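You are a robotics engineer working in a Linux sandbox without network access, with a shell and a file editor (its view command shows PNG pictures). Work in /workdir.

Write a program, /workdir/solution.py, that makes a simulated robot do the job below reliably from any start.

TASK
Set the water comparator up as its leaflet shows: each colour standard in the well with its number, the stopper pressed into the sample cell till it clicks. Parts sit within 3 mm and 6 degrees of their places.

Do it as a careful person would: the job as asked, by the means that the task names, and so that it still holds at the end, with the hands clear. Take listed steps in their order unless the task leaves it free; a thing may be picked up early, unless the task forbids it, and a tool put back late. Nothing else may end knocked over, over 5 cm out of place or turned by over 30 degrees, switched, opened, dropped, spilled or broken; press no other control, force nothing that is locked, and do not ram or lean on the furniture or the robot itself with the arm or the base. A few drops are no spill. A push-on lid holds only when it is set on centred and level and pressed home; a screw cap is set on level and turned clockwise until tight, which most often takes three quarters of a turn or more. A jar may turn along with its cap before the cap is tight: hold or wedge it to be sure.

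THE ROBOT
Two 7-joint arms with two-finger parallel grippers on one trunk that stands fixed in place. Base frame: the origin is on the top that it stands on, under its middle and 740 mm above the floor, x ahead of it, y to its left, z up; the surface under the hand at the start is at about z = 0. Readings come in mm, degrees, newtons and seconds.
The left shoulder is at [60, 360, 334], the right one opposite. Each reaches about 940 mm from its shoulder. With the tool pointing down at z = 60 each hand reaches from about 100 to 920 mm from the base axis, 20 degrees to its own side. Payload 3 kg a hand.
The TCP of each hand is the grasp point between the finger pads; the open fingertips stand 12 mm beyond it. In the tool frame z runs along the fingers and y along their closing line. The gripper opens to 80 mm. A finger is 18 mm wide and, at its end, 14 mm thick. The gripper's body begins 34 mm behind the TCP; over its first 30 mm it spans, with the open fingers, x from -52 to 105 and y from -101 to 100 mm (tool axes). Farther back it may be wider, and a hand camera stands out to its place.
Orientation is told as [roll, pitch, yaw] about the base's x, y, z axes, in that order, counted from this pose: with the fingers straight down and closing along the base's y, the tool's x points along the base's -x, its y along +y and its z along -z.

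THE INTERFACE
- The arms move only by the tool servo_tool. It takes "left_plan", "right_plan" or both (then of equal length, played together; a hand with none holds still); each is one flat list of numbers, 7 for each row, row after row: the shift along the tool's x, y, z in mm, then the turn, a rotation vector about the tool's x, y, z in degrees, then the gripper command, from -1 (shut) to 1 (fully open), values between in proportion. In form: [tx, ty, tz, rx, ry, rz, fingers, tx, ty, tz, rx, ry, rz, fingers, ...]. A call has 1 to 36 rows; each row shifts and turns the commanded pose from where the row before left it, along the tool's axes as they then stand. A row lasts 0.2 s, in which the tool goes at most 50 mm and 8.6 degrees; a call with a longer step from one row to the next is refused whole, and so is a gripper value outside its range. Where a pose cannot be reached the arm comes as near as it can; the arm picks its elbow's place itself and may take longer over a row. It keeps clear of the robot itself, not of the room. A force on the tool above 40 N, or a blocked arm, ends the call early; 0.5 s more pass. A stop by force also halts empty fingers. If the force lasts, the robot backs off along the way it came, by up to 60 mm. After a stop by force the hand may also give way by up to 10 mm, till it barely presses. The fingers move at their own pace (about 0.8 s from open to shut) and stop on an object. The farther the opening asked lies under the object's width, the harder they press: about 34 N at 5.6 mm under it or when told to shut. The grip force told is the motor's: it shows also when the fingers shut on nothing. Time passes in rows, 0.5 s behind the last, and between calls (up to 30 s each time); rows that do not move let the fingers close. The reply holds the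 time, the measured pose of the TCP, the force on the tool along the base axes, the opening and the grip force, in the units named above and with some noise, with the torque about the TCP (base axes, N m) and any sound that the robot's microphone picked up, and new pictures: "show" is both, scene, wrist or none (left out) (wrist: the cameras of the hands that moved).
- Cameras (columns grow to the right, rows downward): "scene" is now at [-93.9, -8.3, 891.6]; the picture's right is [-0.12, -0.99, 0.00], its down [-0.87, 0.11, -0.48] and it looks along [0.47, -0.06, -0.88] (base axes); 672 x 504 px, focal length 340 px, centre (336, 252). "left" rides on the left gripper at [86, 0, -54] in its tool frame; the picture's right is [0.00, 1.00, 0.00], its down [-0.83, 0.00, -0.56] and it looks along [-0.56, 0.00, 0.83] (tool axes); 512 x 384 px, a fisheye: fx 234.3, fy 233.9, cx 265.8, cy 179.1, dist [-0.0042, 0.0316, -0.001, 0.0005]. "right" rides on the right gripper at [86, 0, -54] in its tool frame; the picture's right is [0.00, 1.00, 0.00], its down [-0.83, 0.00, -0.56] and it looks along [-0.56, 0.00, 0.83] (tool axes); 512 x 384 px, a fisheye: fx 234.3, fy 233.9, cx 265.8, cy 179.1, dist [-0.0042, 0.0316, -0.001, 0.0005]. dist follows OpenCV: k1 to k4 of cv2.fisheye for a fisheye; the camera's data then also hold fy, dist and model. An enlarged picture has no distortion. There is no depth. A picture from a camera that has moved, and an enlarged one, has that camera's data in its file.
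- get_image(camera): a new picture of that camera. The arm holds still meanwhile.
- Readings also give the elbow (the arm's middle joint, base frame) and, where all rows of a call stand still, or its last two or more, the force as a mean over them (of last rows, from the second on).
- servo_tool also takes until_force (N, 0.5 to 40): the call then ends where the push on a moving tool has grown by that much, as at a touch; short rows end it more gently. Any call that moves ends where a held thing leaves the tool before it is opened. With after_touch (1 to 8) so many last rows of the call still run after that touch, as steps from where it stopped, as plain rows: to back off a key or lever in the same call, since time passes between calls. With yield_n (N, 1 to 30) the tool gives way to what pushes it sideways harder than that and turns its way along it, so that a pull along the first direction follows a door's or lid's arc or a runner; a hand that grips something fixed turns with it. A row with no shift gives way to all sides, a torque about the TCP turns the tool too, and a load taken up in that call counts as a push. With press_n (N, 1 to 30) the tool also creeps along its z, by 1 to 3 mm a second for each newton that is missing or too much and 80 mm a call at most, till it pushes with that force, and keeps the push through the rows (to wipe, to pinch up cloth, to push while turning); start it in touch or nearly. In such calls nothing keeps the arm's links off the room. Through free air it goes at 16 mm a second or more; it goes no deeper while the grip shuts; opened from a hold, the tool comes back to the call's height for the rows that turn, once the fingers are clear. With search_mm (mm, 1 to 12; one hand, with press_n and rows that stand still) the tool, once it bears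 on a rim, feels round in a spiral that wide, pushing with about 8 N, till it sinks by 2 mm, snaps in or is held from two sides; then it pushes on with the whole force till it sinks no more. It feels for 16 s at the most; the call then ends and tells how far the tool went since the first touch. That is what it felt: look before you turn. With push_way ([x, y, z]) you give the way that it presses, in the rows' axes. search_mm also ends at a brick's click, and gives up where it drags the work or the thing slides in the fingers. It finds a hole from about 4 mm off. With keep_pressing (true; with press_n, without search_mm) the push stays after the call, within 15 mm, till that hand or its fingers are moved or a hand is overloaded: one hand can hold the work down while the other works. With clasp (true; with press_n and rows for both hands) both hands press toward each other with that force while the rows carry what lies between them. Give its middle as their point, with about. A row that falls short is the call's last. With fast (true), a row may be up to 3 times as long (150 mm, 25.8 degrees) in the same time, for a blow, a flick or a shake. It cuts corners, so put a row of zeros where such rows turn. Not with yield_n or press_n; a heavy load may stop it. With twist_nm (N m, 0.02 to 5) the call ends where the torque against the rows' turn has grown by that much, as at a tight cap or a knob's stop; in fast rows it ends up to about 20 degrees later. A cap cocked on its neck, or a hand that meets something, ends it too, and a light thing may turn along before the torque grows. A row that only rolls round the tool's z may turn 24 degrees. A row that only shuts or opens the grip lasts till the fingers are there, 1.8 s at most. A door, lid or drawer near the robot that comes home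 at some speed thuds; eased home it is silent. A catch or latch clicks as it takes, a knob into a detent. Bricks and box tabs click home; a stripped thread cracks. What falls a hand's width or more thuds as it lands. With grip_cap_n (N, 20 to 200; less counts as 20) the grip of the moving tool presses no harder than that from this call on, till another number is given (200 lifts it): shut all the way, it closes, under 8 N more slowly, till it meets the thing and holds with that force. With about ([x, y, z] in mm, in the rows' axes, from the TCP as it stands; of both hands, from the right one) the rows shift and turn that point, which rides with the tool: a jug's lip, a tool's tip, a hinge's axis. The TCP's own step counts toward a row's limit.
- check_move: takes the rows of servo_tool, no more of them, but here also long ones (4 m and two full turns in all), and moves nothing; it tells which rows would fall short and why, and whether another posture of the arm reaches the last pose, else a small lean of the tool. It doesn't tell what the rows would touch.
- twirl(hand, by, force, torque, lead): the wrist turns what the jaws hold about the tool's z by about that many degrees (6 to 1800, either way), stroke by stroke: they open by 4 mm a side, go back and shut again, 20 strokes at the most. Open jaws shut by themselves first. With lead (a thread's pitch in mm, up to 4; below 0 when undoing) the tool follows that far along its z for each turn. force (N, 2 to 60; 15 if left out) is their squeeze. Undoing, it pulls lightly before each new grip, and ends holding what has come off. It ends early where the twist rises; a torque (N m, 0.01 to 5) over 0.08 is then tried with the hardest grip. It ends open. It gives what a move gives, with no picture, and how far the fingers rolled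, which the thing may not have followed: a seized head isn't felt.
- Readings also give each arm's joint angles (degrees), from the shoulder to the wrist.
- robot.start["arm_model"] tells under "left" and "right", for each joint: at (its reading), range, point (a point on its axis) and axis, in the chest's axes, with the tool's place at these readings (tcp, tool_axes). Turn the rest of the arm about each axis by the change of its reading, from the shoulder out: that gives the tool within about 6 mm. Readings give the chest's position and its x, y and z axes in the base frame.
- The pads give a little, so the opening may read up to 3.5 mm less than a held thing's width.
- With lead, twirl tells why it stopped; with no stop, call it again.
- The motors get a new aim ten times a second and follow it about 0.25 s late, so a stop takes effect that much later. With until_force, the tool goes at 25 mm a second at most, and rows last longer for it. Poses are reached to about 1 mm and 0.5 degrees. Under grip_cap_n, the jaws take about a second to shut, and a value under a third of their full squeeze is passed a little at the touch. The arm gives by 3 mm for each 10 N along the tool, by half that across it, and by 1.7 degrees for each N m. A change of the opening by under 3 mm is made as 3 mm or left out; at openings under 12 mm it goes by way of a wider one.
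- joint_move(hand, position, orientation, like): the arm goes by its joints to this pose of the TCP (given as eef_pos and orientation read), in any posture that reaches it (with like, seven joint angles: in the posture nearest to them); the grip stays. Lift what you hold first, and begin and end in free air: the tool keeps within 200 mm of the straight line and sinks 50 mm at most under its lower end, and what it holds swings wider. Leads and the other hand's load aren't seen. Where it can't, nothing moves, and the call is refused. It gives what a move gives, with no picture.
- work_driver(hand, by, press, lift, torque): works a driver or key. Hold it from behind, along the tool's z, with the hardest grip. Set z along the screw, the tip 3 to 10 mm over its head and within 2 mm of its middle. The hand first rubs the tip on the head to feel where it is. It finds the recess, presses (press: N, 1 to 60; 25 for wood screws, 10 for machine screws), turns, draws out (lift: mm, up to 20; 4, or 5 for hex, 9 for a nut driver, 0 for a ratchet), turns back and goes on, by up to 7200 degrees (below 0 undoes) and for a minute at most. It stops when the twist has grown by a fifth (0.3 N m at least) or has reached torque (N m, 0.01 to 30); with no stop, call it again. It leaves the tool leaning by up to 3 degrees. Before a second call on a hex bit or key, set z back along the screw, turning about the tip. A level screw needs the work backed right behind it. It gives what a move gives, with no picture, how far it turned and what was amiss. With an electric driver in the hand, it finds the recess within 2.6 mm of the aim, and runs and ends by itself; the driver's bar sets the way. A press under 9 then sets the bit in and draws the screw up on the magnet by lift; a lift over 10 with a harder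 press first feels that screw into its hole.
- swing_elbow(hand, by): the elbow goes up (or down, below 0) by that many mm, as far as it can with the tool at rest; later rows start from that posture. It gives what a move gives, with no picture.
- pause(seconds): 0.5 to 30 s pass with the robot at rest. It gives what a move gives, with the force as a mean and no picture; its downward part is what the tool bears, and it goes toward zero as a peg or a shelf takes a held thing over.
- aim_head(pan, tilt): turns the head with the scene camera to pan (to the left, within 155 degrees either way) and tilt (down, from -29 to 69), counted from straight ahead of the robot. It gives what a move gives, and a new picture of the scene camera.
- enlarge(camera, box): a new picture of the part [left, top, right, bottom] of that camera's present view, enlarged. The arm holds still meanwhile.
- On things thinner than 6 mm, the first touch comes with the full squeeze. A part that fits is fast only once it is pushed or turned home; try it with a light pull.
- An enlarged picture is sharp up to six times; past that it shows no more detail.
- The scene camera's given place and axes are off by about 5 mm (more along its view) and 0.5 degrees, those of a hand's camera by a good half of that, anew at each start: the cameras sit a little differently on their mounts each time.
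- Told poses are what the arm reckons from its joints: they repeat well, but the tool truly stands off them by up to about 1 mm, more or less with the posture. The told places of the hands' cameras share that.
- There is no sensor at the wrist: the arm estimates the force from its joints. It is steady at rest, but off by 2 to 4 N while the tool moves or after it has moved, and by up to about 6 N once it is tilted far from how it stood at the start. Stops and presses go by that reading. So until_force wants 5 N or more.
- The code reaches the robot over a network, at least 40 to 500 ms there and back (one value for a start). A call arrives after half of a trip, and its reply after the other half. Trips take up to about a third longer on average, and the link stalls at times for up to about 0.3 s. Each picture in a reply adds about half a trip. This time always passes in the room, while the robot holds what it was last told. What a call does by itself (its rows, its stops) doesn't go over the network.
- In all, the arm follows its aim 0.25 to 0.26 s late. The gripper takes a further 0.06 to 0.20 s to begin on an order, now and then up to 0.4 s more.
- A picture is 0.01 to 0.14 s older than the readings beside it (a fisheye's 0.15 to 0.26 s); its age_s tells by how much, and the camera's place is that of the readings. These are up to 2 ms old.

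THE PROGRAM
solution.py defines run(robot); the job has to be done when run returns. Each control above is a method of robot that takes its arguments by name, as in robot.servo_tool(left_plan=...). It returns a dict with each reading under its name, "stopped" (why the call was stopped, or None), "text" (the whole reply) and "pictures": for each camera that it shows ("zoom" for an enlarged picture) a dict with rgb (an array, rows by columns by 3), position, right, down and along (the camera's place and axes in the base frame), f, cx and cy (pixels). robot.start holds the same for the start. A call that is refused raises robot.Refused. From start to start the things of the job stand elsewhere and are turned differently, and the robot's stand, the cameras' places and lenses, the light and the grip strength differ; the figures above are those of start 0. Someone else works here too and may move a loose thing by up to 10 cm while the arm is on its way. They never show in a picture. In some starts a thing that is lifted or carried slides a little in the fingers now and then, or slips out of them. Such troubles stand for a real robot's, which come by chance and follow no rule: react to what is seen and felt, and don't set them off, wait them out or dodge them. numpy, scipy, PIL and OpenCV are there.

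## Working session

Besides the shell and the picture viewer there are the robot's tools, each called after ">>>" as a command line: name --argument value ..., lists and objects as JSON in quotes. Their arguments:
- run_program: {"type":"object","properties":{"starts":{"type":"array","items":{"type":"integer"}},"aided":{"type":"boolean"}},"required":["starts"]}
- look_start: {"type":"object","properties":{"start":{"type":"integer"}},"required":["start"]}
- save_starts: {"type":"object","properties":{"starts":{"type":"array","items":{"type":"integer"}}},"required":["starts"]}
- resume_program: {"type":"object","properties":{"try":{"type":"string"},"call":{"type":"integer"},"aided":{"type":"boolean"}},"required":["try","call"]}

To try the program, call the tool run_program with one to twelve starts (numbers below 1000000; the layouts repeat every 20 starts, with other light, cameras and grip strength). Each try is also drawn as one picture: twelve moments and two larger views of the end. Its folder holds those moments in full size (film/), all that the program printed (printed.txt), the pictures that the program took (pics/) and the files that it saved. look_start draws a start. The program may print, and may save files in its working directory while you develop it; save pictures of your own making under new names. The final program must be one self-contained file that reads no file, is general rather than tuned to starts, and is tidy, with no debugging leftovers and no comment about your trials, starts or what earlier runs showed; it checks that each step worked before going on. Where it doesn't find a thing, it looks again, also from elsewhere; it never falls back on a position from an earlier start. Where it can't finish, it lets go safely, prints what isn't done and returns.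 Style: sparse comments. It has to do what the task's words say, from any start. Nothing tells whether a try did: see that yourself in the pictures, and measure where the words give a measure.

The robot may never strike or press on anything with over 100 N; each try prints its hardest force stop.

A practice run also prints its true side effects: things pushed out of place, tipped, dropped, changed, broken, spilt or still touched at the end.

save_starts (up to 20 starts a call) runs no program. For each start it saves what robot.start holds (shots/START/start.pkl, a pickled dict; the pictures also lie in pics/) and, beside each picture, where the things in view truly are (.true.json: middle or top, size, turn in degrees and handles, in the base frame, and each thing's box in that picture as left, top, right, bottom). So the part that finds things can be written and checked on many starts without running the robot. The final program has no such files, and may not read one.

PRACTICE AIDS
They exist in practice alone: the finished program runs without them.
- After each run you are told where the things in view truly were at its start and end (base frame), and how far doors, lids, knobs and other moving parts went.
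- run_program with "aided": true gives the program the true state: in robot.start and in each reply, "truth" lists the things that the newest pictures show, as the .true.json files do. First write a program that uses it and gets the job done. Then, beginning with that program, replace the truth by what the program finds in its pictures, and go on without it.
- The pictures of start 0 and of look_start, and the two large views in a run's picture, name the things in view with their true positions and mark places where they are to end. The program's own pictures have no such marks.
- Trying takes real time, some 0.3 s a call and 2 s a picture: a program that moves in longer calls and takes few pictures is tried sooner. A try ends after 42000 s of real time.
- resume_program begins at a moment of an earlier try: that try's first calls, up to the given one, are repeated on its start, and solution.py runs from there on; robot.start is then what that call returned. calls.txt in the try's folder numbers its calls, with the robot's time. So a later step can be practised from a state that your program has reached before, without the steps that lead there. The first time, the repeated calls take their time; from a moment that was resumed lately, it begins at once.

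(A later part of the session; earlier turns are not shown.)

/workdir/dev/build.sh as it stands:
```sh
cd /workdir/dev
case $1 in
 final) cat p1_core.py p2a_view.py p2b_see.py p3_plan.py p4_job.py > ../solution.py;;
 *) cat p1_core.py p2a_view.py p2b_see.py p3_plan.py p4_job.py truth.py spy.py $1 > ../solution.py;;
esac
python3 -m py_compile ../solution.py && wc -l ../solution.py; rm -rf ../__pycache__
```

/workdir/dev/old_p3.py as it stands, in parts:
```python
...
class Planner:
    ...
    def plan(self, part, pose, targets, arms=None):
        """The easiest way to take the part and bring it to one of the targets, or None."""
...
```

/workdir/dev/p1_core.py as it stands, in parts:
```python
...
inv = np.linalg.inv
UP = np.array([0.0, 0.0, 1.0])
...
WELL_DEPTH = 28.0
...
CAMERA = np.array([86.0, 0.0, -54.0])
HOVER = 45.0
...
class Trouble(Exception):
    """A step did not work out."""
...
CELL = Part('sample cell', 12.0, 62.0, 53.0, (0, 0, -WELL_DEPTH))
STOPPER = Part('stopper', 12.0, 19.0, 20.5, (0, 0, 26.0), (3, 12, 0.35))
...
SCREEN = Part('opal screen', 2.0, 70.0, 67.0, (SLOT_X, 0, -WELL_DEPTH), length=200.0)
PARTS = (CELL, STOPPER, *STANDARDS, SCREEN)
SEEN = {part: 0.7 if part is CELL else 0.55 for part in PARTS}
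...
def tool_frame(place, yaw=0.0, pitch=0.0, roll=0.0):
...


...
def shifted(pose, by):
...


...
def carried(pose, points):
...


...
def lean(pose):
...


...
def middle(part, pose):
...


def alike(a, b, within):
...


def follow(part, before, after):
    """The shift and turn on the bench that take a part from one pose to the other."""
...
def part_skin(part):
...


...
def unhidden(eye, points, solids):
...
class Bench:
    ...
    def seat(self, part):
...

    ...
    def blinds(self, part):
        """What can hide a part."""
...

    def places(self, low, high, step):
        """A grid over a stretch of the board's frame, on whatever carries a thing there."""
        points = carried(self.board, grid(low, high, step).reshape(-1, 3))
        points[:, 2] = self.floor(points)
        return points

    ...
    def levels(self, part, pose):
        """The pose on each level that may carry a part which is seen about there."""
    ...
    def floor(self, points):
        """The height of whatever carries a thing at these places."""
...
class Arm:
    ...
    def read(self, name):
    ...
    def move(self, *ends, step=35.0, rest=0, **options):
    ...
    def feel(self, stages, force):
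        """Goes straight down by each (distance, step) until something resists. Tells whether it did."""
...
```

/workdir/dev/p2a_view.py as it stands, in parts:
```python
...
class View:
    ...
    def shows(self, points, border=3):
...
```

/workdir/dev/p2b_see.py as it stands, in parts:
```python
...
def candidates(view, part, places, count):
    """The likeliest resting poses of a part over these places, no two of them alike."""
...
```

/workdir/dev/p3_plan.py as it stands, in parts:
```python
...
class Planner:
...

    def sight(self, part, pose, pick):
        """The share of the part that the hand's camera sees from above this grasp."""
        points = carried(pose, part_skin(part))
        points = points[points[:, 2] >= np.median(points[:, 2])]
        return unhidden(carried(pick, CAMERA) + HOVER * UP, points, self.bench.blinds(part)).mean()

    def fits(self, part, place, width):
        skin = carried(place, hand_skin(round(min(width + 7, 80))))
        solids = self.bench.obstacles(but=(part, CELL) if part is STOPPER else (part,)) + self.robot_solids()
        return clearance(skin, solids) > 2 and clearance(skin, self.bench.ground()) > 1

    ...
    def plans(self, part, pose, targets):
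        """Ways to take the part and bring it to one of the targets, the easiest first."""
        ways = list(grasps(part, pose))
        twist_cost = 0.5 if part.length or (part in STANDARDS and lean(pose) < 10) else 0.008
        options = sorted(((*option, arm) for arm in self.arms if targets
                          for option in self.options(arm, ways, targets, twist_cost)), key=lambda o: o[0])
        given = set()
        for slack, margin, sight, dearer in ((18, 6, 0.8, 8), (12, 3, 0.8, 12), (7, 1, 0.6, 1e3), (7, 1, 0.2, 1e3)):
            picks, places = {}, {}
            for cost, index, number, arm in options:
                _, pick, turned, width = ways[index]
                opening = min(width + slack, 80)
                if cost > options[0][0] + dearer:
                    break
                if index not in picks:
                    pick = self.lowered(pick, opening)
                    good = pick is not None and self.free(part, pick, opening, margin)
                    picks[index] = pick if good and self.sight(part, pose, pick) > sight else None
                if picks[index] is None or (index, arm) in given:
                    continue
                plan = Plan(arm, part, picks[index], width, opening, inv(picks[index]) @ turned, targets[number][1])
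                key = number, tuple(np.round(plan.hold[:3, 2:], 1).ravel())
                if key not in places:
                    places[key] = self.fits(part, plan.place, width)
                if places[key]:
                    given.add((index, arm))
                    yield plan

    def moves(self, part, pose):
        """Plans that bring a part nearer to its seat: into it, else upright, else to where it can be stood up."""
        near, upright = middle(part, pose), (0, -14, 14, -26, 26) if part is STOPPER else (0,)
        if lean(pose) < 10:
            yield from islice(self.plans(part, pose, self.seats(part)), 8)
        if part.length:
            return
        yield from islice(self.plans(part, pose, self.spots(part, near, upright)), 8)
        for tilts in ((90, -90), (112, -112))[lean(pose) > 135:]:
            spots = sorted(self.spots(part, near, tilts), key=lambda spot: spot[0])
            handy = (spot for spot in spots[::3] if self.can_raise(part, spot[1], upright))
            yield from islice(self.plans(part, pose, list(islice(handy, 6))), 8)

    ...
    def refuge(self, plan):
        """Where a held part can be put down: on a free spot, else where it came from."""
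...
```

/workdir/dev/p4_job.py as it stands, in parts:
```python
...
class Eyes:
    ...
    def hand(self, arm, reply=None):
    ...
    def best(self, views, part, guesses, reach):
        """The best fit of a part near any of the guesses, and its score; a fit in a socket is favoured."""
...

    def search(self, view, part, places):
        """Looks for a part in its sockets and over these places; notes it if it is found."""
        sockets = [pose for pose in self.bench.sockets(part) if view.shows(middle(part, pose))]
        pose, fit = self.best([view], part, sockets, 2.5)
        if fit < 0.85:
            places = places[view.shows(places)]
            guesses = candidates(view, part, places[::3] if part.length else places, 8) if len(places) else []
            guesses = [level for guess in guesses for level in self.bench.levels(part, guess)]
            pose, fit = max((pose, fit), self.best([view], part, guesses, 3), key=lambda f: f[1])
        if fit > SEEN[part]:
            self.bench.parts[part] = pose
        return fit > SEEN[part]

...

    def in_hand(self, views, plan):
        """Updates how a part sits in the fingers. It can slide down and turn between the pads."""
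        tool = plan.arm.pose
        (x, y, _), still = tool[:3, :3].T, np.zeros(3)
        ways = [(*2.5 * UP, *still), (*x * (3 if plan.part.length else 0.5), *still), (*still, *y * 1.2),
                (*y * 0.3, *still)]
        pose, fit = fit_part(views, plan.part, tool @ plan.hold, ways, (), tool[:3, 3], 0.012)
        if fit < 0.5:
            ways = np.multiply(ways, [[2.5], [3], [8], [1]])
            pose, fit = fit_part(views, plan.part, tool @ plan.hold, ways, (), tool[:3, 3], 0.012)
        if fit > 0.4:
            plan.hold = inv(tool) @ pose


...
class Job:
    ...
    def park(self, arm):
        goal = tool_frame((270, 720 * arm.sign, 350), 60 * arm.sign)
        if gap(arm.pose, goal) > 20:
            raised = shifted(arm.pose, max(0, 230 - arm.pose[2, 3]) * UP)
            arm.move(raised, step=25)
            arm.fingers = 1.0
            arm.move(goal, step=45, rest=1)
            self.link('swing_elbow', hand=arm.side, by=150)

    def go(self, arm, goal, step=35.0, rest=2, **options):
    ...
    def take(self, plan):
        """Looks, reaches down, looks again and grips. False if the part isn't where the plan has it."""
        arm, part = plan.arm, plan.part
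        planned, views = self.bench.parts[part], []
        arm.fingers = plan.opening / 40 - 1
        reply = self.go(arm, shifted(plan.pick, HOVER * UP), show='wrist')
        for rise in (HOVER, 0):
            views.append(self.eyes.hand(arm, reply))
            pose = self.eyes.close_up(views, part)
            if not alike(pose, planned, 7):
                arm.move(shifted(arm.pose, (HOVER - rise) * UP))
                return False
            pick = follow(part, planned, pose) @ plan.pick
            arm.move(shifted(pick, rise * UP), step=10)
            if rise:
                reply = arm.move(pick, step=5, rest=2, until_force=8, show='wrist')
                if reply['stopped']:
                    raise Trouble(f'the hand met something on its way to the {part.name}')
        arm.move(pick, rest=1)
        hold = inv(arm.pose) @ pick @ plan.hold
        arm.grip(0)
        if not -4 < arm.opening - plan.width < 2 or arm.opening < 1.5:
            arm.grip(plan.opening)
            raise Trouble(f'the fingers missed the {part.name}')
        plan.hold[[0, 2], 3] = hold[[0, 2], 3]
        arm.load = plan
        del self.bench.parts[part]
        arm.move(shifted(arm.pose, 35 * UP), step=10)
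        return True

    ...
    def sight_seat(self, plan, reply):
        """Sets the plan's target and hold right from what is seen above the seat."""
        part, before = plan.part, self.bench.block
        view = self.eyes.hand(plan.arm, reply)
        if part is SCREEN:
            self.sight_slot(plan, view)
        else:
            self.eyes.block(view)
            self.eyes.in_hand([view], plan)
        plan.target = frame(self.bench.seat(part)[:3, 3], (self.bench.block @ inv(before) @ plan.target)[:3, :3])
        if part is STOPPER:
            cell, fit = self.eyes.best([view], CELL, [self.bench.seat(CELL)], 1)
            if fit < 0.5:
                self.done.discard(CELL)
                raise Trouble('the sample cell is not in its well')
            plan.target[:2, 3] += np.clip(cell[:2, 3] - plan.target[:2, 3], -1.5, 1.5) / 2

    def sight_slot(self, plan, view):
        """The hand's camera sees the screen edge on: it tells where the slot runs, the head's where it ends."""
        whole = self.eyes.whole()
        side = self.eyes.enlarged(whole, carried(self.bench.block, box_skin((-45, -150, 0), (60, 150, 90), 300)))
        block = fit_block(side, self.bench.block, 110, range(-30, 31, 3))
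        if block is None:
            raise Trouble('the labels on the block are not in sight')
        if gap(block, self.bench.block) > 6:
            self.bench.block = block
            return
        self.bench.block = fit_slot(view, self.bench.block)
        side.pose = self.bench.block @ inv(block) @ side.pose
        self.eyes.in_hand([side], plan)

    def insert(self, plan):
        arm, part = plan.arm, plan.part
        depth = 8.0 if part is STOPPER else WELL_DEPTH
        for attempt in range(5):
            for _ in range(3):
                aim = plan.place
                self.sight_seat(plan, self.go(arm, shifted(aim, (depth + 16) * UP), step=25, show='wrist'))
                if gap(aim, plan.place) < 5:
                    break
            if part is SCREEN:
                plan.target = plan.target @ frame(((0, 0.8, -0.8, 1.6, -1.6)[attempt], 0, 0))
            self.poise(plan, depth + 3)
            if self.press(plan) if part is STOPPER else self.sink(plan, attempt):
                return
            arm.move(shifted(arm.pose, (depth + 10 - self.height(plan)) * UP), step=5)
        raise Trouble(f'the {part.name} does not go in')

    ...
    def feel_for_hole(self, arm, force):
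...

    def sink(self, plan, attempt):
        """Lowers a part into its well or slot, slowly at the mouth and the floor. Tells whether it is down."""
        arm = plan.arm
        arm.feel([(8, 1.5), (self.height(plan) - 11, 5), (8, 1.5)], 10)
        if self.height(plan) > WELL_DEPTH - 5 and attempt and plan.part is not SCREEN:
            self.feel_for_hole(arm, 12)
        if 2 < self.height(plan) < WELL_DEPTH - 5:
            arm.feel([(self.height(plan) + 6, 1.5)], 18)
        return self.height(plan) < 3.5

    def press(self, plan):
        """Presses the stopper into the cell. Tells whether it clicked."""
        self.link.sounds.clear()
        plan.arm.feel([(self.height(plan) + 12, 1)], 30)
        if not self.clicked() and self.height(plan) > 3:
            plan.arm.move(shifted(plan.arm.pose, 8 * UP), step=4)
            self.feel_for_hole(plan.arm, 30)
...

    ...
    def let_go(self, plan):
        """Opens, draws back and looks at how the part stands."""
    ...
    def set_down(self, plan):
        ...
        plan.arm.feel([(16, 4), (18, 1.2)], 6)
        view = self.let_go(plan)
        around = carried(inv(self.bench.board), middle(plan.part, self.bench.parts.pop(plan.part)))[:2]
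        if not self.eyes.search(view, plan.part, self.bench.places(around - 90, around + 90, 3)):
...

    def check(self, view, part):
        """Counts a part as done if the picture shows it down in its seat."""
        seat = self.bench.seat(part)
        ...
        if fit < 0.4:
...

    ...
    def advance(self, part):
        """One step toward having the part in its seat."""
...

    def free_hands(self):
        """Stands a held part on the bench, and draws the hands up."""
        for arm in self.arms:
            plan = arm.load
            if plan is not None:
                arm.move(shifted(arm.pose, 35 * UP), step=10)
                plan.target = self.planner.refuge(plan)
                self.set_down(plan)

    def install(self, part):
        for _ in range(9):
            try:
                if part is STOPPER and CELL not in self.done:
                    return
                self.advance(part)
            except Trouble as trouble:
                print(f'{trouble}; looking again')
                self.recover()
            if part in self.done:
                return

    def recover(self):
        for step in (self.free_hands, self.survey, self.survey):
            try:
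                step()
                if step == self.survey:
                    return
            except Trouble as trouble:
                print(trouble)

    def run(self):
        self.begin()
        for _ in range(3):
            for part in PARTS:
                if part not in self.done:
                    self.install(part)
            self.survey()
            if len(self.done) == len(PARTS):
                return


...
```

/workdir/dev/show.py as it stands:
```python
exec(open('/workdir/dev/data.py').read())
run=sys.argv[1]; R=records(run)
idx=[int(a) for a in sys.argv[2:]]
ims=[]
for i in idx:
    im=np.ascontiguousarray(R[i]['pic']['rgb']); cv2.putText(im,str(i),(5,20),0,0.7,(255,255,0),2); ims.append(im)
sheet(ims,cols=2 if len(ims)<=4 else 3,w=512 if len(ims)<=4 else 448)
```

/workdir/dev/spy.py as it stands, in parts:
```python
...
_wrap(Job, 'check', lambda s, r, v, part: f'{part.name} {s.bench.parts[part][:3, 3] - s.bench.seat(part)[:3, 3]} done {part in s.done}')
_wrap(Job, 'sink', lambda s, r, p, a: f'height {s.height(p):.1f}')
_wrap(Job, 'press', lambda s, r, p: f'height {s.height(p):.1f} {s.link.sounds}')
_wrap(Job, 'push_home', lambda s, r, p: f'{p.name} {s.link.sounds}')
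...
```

View /workdir/pics/a.png

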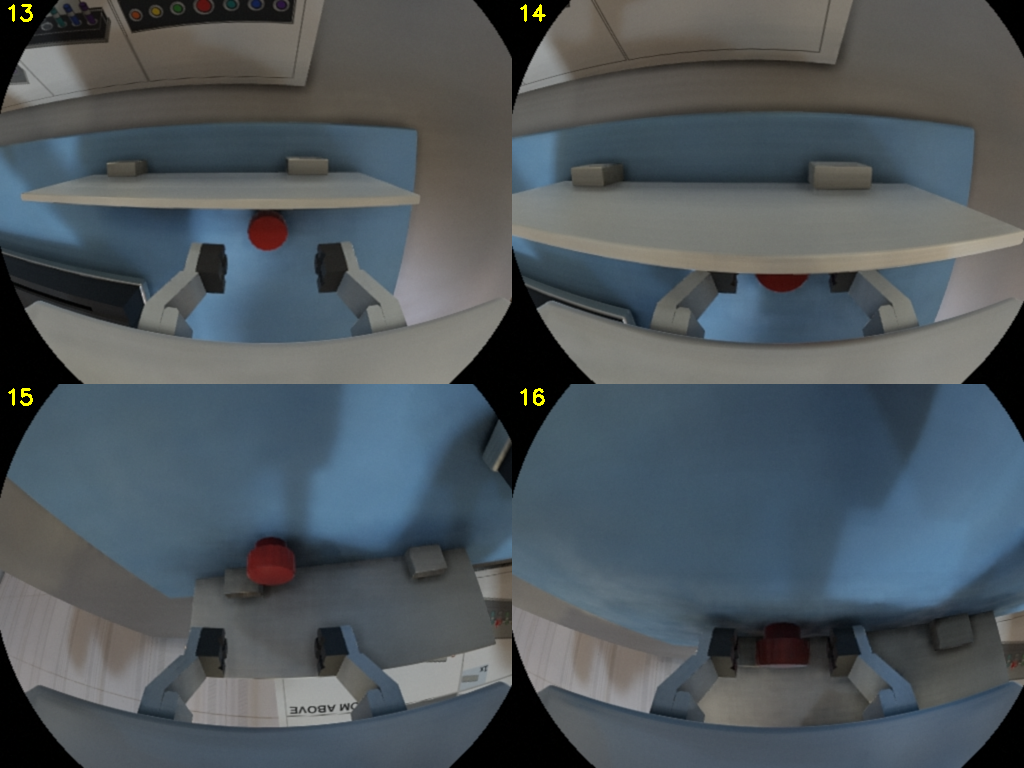

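```bash
cd /workdir && python3 - <<'EOF'
import re
def sub(path, old, new):
    s=open(path).read()
    assert s.count(old)==1, (path, old[:60], s.count(old))
    open(path,'w').write(s.replace(old,new))
open('dev/ed.py','w').write('''def sub(path, old, new):
    path = '/workdir/dev/' + path
    s = open(path).read()
    assert s.count(old) == 1, (path, old[:70], s.count(old))
    open(path, 'w').write(s.replace(old, new))
def between(path, start, end, new):
    path = '/workdir/dev/' + path
    s = open(path).read()
    assert s.count(start) == 1, (path, start, s.count(start))
    a = s.index(start); b = s.index(end, a + len(start)) if end else len(s)
    open(path, 'w').write(s[:a] + new + s[b:])
''')
exec(open('dev/ed.py').read())
sub('p3_plan.py', "for tilts in ((90, -90), (112, -112))[lean(pose) > 135:]:", "for tilts in [(90, -90)] * bool(lean(pose) < 135) + [(112, -112)]:")
between('p3_plan.py', "    def sight(self, part, pose, pick):", "    def fits(", "")
sub('p3_plan.py', "picks[index] = pick if good and self.sight(part, pose, pick) > sight else None",
 "good = good and self.bench.exposed(part, pose, carried(pick, CAMERA) + HOVER * UP) > sight\n                    picks[index] = pick if good else None")
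sub('p1_core.py', "    def places(self, low, high, step):", '''    def exposed(self, part, pose, eye):
        """The share of a part's upper half that can be seen from there."""
        points = carried(pose, part_skin(part))
        return unhidden(eye, points[points[:, 2] >= np.median(points[:, 2])], self.blinds(part)).mean()

    def around(self, place, reach, step=3):
        centre = carried(inv(self.board), place)[:2]
        return self.places(centre - reach, centre + reach, step)

    def places(self, low, high, step):''')
between('p4_job.py', "    def search(self, view, part, places):", "    def in_hand(", '''    def search(self, view, part, places, guess=None):
        """Looks for a part near the guess or in its sockets, then over these places; notes it if it is found."""
        sockets = [pose for pose in self.bench.sockets(part) if view.shows(middle(part, pose))]
        found = self.best([view], part, [] if guess is None else self.bench.levels(part, guess), 4)
        if found[1] < 0.85:
            found = max(found, self.best([view], part, sockets, 2.5), key=lambda f: f[1])
        places = places[view.shows(places)]
        if len(places) and (found[1] < 0.85 or lean(found[0]) > 10):
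            guesses = candidates(view, part, places[::3] if part.length else places, 8)
            guesses = [level for guess in guesses for level in self.bench.levels(part, guess)]
            found = max(found, self.best([view], part, guesses, 3), key=lambda f: f[1])
        if found[1] > SEEN[part]:
            self.bench.parts[part] = found[0]
        return found[1] > SEEN[part]

    def close_up(self, view, part):
        """Updates a part's pose from close by, also if it has been moved."""
        guess = self.bench.parts.pop(part)
        if not self.search(view, part, self.bench.around(middle(part, guess), 130), guess):
            raise Trouble(f'the {part.name} is not where it was seen')
        return self.bench.parts[part]

    def confirm(self, views, part):
        """Refines a part's pose with a last view, unless something hides it there. False if it has gone."""
        pose = self.bench.parts[part]
        if self.bench.exposed(part, pose, views[-1].eye) < 0.75:
            return True
        if self.best(views[-1:], part, [pose], 2)[1] < 0.4:
            return False
        self.bench.parts[part] = self.best(views, part, [pose], 2)[0]
        return True

''')
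between('p4_job.py', "        planned, views = self.bench.parts[part], []", "        hold = inv(arm.pose) @ pick @ plan.hold", '''        planned = self.bench.parts[part]
        arm.fingers = plan.opening / 40 - 1
        view = self.eyes.hand(arm, self.go(arm, shifted(plan.pick, HOVER * UP), show='wrist'))
        if not alike(self.eyes.close_up(view, part), planned, 7):
            return False
        pick = follow(part, planned, self.bench.parts[part]) @ plan.pick
        arm.move(shifted(pick, HOVER * UP), step=10)
        reply = arm.move(pick, step=5, rest=2, until_force=8, show='wrist')
        if reply['stopped']:
            raise Trouble(f'the hand met something on its way to the {part.name}')
        if not self.eyes.confirm([view, self.eyes.hand(arm, reply)], part):
            arm.move(shifted(arm.pose, HOVER * UP), step=12)
            return False
        pick = follow(part, planned, self.bench.parts[part]) @ plan.pick
        arm.move(pick, rest=1)
''')
between('p4_job.py', "        view = self.let_go(plan)\n        around", "\n    def check(", '''        self.eyes.close_up(self.let_go(plan), plan.part)
''')
EOF
sh dev/build.sh
```

```text
1602 ../solution.py
```

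>>> run_program --starts '[3]' --aided true

```text
start 3: the program ran to its end; ended at 329 s after 156 calls; force stops 0; side effects: none; picture: runs/012_start3/film.png
truly, at the start (base frame, mm): orange colour standard middle [367.0, 197.0, 49.0], turned -90.0 degrees; yellow colour standard middle [292.0, 245.0, 49.0], turned -90.0 degrees; green colour standard middle [367.0, 149.0, 49.0], turned -90.0 degrees; teal colour standard middle [292.0, 149.0, 49.0], turned -90.0 degrees; blue colour standard middle [367.0, 245.0, 49.0], turned -90.0 degrees; purple colour standard middle [292.0, 197.0, 49.0], turned -90.0 degrees; sample cell middle [226.0, -281.0, 43.0], turned -61.0 degrees; opal screen middle [442.0, -250.0, 47.0], turned -90.0 degrees; cell stopper middle [409.0, -286.0, 22.0], turned -134.0 degrees; comparator leaflet middle [607.0, -105.0, 133.0], turned -92.0 degrees; comparator block middle [314.0, -50.0, 32.0], turned -90.0 degrees; blue parts board middle [347.0, -50.0, 18.0], turned -90.0 degrees
truly, at the end (base frame, mm): orange colour standard middle [304.0, 66.0, 61.0], turned -90.0 degrees; yellow colour standard middle [304.0, 29.0, 61.0], turned -90.0 degrees; green colour standard middle [304.0, -8.0, 61.0], turned -90.0 degrees; teal colour standard middle [304.0, -92.0, 61.0], turned -90.0 degrees; blue colour standard middle [304.0, -129.0, 61.0], turned -90.0 degrees; purple colour standard middle [304.0, -166.0, 61.0], turned -90.0 degrees; sample cell middle [304.0, -50.0, 55.0], turned 45.0 degrees; opal screen middle [345.0, -50.0, 59.0], turned -90.0 degrees; cell stopper middle [304.0, -50.0, 88.0], turned 32.0 degrees; folded blue t-shirt middle [190.0, 831.0, 29.0], turned -89.0 degrees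; folded blue t-shirt middle [207.0, 836.0, 9.0], turned -91.0 degrees; blue work t-shirt middle [355.0, 518.0, 44.0], its own corners (two of the hem, then the upper outer ends) [[449.0, 527.0, 5.0], [344.0, 498.0, 2.0], [435.0, 647.0, 12.0], [424.0, 458.0, 1.0]], the middle of its top edge [244.0, 550.0, 5.0], 12% lying open
the comparator is set up
```

```bash
cd /workdir; cut -c1-170 runs/012_start3/log.txt | tail -100
```

```text
  [9] best sample cell n2 [ 226.4 -280.8   43. ] lean 0 fit 0.85 err [0.4 0.2 0. ] ax 0 
      #20 servo_tool 40.6 left [227.1, -280.7, 64.4] F [1.0, 0.6, -0.5] w 42.0 
  [10] best sample cell n1 [ 227.  -280.7   43. ] lean 0 fit 0.89 err [1.  0.3 0. ] ax 0 
  [10] best sample cell n1 [ 226.9 -280.6   43. ] lean 0 fit 0.87 err [0.9 0.4 0. ] ax 0 
  [11] block [304.5 -50.7  51.8] -0.15 
  [11] in_hand moved [-0.7  0.   0.4] 0.7deg err [-0.2 -0.2 -0.1] ax 1
      #27 servo_tool 53.9 left [304.8, -50.9, 103.9] F [0.2, 0.9, -0.2] w 24.0 ["stopped in row 5 (left hand): the force on the tool changed by as much as was asked; the 
  [11] sink height 26.5 
  [12] block [304.8 -50.5  51.8] -0.11 
  [12] in_hand moved [-0.4 -0.   0.4] 0.3deg err [ 0.9 -0.5 -0.3] ax 1
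      #31 servo_tool 63.0 left [304.3, -50.7, 77.4] F [-0.1, 1.3, -0.7] w 24.0 ["stopped in row 17 (left hand): the force on the tool changed by as much as was asked; the
  [12] sink height -0.2 
  [13] check sample cell [ 0.  -0.1 -0.8] done True 
  [13] choose === stopper left [-180.   25.] > [-15.  25.] slack 18.0 to [304.8 -50.5  87.3] lean 0 #34 
  [14] best stopper n1 [ 409.  -286.2   21.5] lean 0 fit 1.01 err [ 0.  -0.2 -0.5] ax 0 
      #37 servo_tool 77.6 left [408.8, -286.0, 31.9] F [0.7, 0.9, -0.9] w 42.0 
  [16] block [303.6 -50.6  51.4] -0.06 
  [16] in_hand moved [-0.5  0.   1.2] 0.1deg err [ 0.5 -0.  -1.4] ax 0
  [16] best sample cell n1 [299.8 -49.6  54.4] lean 0 fit 0.87 err [-4.2  0.4 -0.6] ax 0 
      #44 servo_tool 96.2 left [303.5, -50.7, 97.3] F [1.7, 1.0, 2.1] w 23.8 ['heard: snap', "stopped in row 23 (left hand): the force on the tool changed by as much as w
  [16] press height -2.4 ['heard: snap'] 
  [17] check stopper [-0.1  0.  -0.1] done True 
  [17] choose === orange standard right [0. 0.] > [-0.  0.] slack 18.0 to [303.8  65.4  60.4] lean 0 #50 
  [18] best orange standard n1 [369.6 197.   49. ] lean 0 fit 1.10 err [2.6 0.  0. ] ax 0 
      #53 servo_tool 119.3 right [370.3, 196.8, 79.6] F [-1.3, 0.8, 0.9] w 33.9 
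  [19] best orange standard n1 [368.9 197.7  49. ] lean 0 fit 1.08 err [1.9 0.7 0. ] ax 0 
  [19] best orange standard n1 [369.5 197.4  49. ] lean 0 fit 1.06 err [2.5 0.4 0. ] ax 0 
  [20] block [304.8 -49.7  52.7] -0.14 
  [20] in_hand moved [-0.5  0.3  1.5] 0.3deg err [ 2.3 -0.4 -1. ] ax 2
      #59 servo_tool 133.5 right [305.4, 66.7, 92.6] F [1.0, -1.1, 7.4] w 15.6 
  [20] sink height -1.8 
  [21] check orange standard [-0.  -0.2 -0.6] done True 
  [21] choose === yellow standard right [0. 0.] > [-0.  0.] slack 18.0 to [305.   29.3  61.7] lean 0 #62 
  [22] best yellow standard n1 [294.  244.8  49. ] lean 0 fit 1.11 err [ 2.  -0.2  0. ] ax 0 
      #65 servo_tool 144.5 right [294.6, 244.5, 80.1] F [-1.8, -0.4, 0.6] w 33.6 
  [23] best yellow standard n1 [293.6 245.7  49. ] lean 0 fit 1.10 err [1.6 0.7 0. ] ax 0 
  [23] best yellow standard n1 [293.7 245.3  49. ] lean 0 fit 1.07 err [1.7 0.3 0. ] ax 0 
  [24] block [305.  -49.9  52.4] -0.04 
  [24] in_hand moved [-0.3  0.   1.5] 0.3deg err [ 1.7  0.  -1. ] ax 0
      #72 servo_tool 160.6 right [304.8, 29.4, 92.6] F [-2.3, 0.8, -0.2] w 15.4 ["stopped in row 16 (right hand): the force on the tool changed by as much as was asked; t
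  [24] sink height -1.2 
  [25] check yellow standard [0.  0.2 0.4] done True 
  [25] choose === green standard right [0. 0.] > [-0.  0.] slack 18.0 to [305.   -7.9  61.4] lean 0 #75 
  [26] best green standard n1 [368.4 149.   49. ] lean 0 fit 1.04 err [ 1.4 -0.   0. ] ax 0 
      #78 servo_tool 171.4 right [368.3, 149.2, 79.3] F [-1.7, -0.6, 2.0] w 34.5 
  [27] best green standard n1 [368.3 149.4  49. ] lean 0 fit 1.06 err [1.3 0.4 0. ] ax 0 
  [27] best green standard n1 [368.4 149.2  49. ] lean 0 fit 1.05 err [1.4 0.2 0. ] ax 0 
  [28] block [305.4 -50.   52.2] -0.06 
  [28] in_hand moved [-0.3  0.2  0.7] 0.0deg err [ 1.5  0.7 -0.5] ax 0
      #86 servo_tool 187.7 right [305.6, -7.8, 92.6] F [-1.3, -0.3, 1.8] w 15.4 ["stopped in row 15 (right hand): the force on the tool changed by as much as was asked; t
  [28] sink height -0.8 
  [29] check green standard [0.  0.3 0.1] done True 
  [29] choose === teal standard right [ 0. 12.] > [-0. 12.] slack 18.0 to [305.4 -92.   61.2] lean 0 #89 
  [30] best teal standard n1 [293.5 149.2  49. ] lean 0 fit 0.76 err [1.5 0.2 0. ] ax 0 
  [30] best teal standard n11 [293.6 149.1  49. ] lean 0 fit 0.76 err [1.6 0.1 0. ] ax 0 
  [30] best teal standard n9 [313.1 149.   73. ] lean 0 fit 0.32 err [21.1  0.  24. ] ax 0 
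      #92 servo_tool 198.9 right [294.2, 148.6, 79.8] F [-1.9, 1.0, 0.7] w 33.4 
  [31] best teal standard n1 [293.3 149.3  49. ] lean 0 fit 0.92 err [1.3 0.3 0. ] ax 0 
  [31] best teal standard n1 [293.4 149.2  49. ] lean 0 fit 0.84 err [1.4 0.2 0. ] ax 0 
  [32] block [305.3 -49.7  51.1] -0.08 
  [32] in_hand moved [-0.6 -0.2  0.8] 0.4deg err [ 1.3  0.  -0.9] ax 0
      #100 servo_tool 215.7 right [304.7, -91.3, 91.8] F [-3.4, -0.3, 1.0] w 16.3 ["stopped in row 15 (right hand): the force on the tool changed by as much as was asked;
  [32] sink height -0.1 
  [33] check teal standard [ 0.  -0.   0.6] done True 
  [33] choose === blue standard right [ 0. 12.] > [-0. 12.] slack 18.0 to [ 305.2 -128.7   60.1] lean 0 #103 
  [34] best blue standard n1 [368.6 245.1  49. ] lean 0 fit 0.76 err [1.6 0.1 0. ] ax 0 
  [34] best blue standard n8 [368.6 245.1  49. ] lean 0 fit 0.76 err [1.6 0.1 0. ] ax 0 
  [34] best blue standard n9 [368.7 245.1  49. ] lean 0 fit 0.76 err [1.7 0.1 0. ] ax 0 
      #106 servo_tool 227.8 right [368.0, 244.8, 80.1] F [-1.4, -0.7, 1.3] w 34.4 
  [35] best blue standard n1 [368.5 245.4  49. ] lean 0 fit 1.00 err [1.5 0.4 0. ] ax 0 
  [35] best blue standard n1 [368.5 245.3  49. ] lean 0 fit 0.88 err [1.5 0.3 0. ] ax 0 
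  [36] block [305.4 -50.   50.7] -0.00 
  [36] in_hand moved [ 0.1 -0.1  0.9] 0.3deg err [ 1.2  0.3 -0.8] ax 0
      #114 servo_tool 245.8 right [305.2, -128.8, 92.4] F [-1.9, -0.4, -0.7] w 15.4 ["stopped in row 15 (right hand): the force on the tool changed by as much as was aske
  [36] sink height 0.7 
  [37] check blue standard [-0.   0.1  0.8] done True 
  [37] choose === purple standard right [ 0. 25.] > [-0. 25.] slack 18.0 to [ 305.4 -166.    59.7] lean 0 #117 
  [38] best purple standard n1 [294.2 197.7  49. ] lean 0 fit 0.75 err [2.2 0.7 0. ] ax 0 
  [38] best purple standard n10 [294.2 197.7  49. ] lean 0 fit 0.75 err [2.2 0.7 0. ] ax 0 
  [38] best purple standard n8 [307.6 196.9  73. ] lean 0 fit 0.44 err [15.6 -0.1 24. ] ax 0 
      #120 servo_tool 258.3 right [294.3, 197.0, 79.7] F [-2.6, 0.7, -0.2] w 34.5 
  [39] best purple standard n1 [293.1 197.7  49. ] lean 0 fit 0.86 err [1.1 0.7 0. ] ax 0 
  [39] best purple standard n1 [293.6 197.4  49. ] lean 0 fit 0.77 err [1.6 0.4 0. ] ax 0 
  [40] block [305.1 -49.9  50.4] 0.02 
  [40] in_hand moved [-0.  -0.2  1.3] 0.4deg err [ 0.7  0.2 -1.1] ax 1
      #128 servo_tool 276.3 right [305.1, -166.1, 91.7] F [-2.2, 1.5, 2.0] w 15.8 ["stopped in row 15 (right hand): the force on the tool changed by as much as was asked;
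  [40] sink height 0.4 
  [41] check purple standard [-0.  -0.3  2. ] done True 
  [41] choose === opal screen left [-90.   0.] > [-90.   0.] slack 18.0 to [345.6 -49.9  57.4] lean 0 #134 
  [42] best opal screen n1 [ 442.5 -249.9   47. ] lean 0 fit 1.06 err [0.5 0.1 0. ] ax 0 
      #137 servo_tool 299.2 left [442.9, -250.5, 79.1] F [1.7, -0.6, 0.5] w 21.8 
  [43] best opal screen n1 [ 438.3 -249.8   47. ] lean 0 fit 0.94 err [-3.7  0.2  0. ] ax 0 
  [43] best opal screen n1 [ 438.2 -250.    47. ] lean 0 fit 0.93 err [-3.8 -0.   0. ] ax 0 
  [46] in_hand moved [ 0.4 -0.   1.1] 0.1deg err [ 0.  -0.2 -1.4] ax 0
      #147 servo_tool 315.0 left [345.6, -51.3, 90.5] F [1.2, 0.1, 1.5] w 3.6 ["stopped in row 16 (left hand): the force on the tool changed by as much as was asked; the 
  [46] sink height 0.4 
  [47] check opal screen [-0.4 -0.2  0.2] done True 
  [51] overview board [346.5 -49.5] block [304.2 -50.5  51.6] -0.04 
  [51] take_stock missing [] done 9 
the comparator is set up
```

View /workdir/runs/012_start3/film.png

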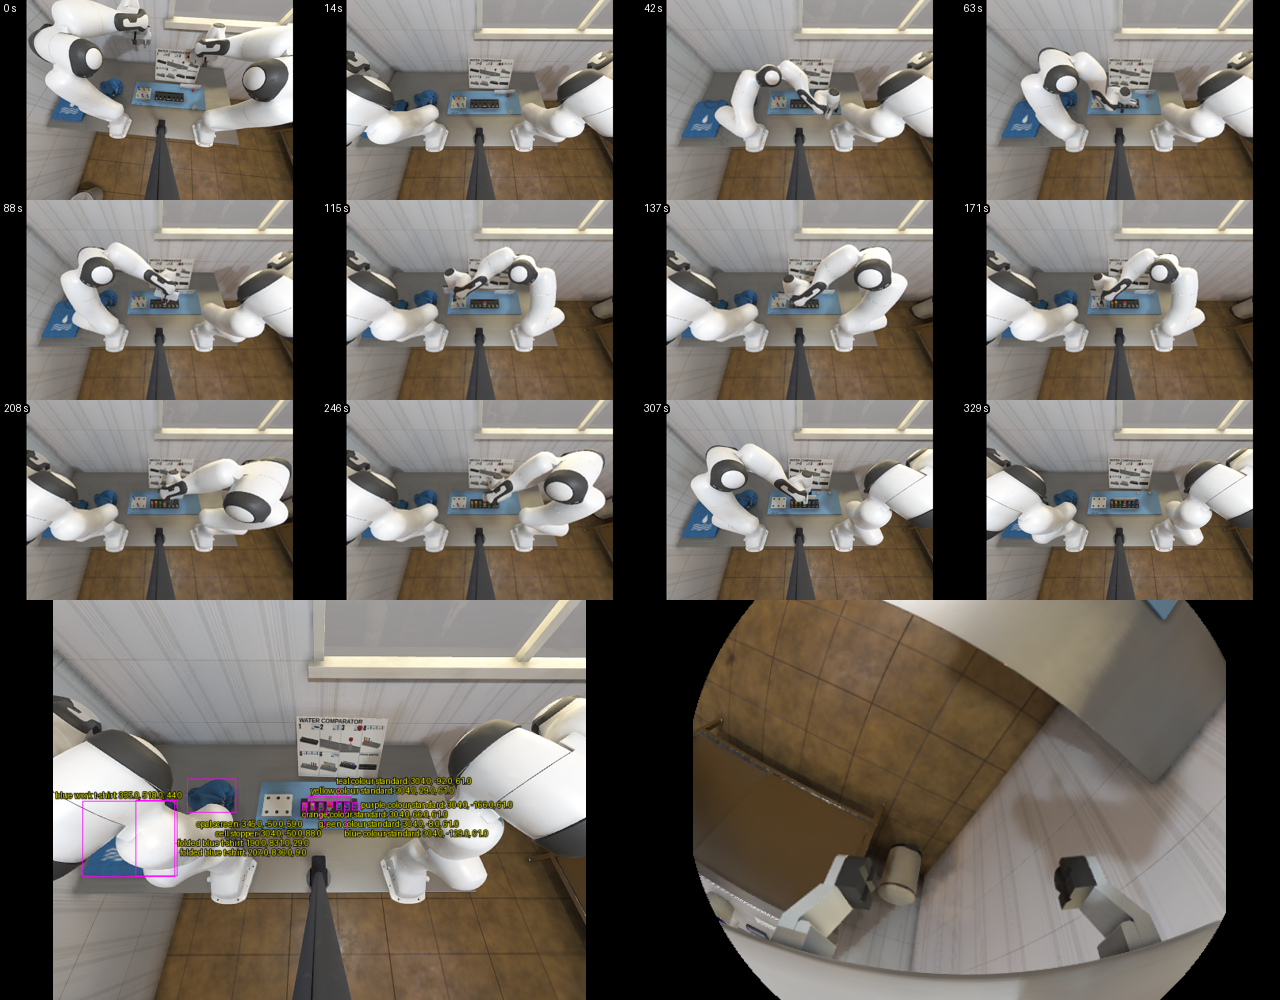

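```bash
cd /workdir && python3 - <<'EOF'
exec(open('dev/ed.py').read())
between('p4_job.py', "    def confirm(self, views, part):", "    def in_hand(", '''    def still_there(self, view, part):
        """False if the picture should show the part where it was last seen, and doesn't."""
        pose = self.bench.parts[part]
        return self.bench.exposed(part, pose, view.eye) < 0.75 or self.best([view], part, [pose], 1.5)[1] > 0.4

''')
sub('p4_job.py', '''        if not self.eyes.confirm([view, self.eyes.hand(arm, reply)], part):
            arm.move(shifted(arm.pose, HOVER * UP), step=12)
            return False
        pick = follow(part, planned, self.bench.parts[part]) @ plan.pick
''', '''        if not self.eyes.still_there(self.eyes.hand(arm, reply), part):
            arm.move(shifted(arm.pose, HOVER * UP), step=12)
            return False
''')
between('p4_job.py', "        if part is STOPPER:\n            cell, fit", "\n    def sight_slot(", '''        if part is STOPPER and self.eyes.best([view], CELL, [self.bench.seat(CELL)], 1)[1] < 0.5:
            self.done.discard(CELL)
            raise Trouble('the sample cell is not in its well')
''')
between('p4_job.py', "    def sink(self, plan, attempt):", "    def press(", '''    def sink(self, plan):
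        """Lowers a part into its well or slot, slowly at the mouth and the floor. Tells whether it is down."""
        for force in (10,) if plan.part is SCREEN else (10, 16, 20):
            height = self.height(plan)
            if height > 2:
                plan.arm.feel([(min(8, height - 2), 1.5), (height - 11, 5), (8, 1.5)], force)
            if force == 16 and self.height(plan) > WELL_DEPTH - 4:
                self.feel_for_hole(plan.arm, 12)
        return self.height(plan) < 3.5

''')
sub('p4_job.py', "self.sink(plan, attempt)", "self.sink(plan)")
between('p4_job.py', "    def free_hands(self):", None, '''    def free_hands(self):
        """Stands a held part on the bench."""
        for arm in self.arms:
            plan = arm.load
            if plan is not None:
                arm.move(shifted(arm.pose, 35 * UP), step=10)
                plan.target = self.planner.refuge(plan)
                self.set_down(plan)

    def install(self, part):
        for _ in range(9):
            if part in self.done or (part is STOPPER and CELL not in self.done):
                return
            try:
                self.advance(part)
            except Trouble as trouble:
                print(f'{trouble}; looking again')
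                self.persist(self.free_hands)
                self.persist(self.survey)

    def persist(self, step):
        for _ in range(3):
            try:
                step()
                return True
            except Trouble as trouble:
                print(trouble)
        return False

    def run(self):
        if not self.persist(self.begin):
            return
        for _ in range(3):
            for part in PARTS:
                self.install(part)
            self.persist(self.survey)
            if len(self.done) == len(PARTS):
                return


def run(robot):
    job = Job(robot)
    job.run()
    left = [part.name for part in PARTS if part not in job.done]
    print(f'not done: {", ".join(left)}' if left else 'the comparator is set up')
''')
sub('p4_job.py', '''        goal = tool_frame((270, 720 * arm.sign, 350), 60 * arm.sign)
''', '''        goal = tool_frame((270, 720 * arm.sign, 350), 60 * arm.sign)
        if arm.load is not None:
            arm.feel([(arm.pose[2, 3], 4)], 6)
            self.let_go(arm.load)
''')
sub('spy.py', "lambda s, r, p, a: f'height", "lambda s, r, p: f'height")
EOF
sh dev/build.sh
```

```text
1592 ../solution.py
```

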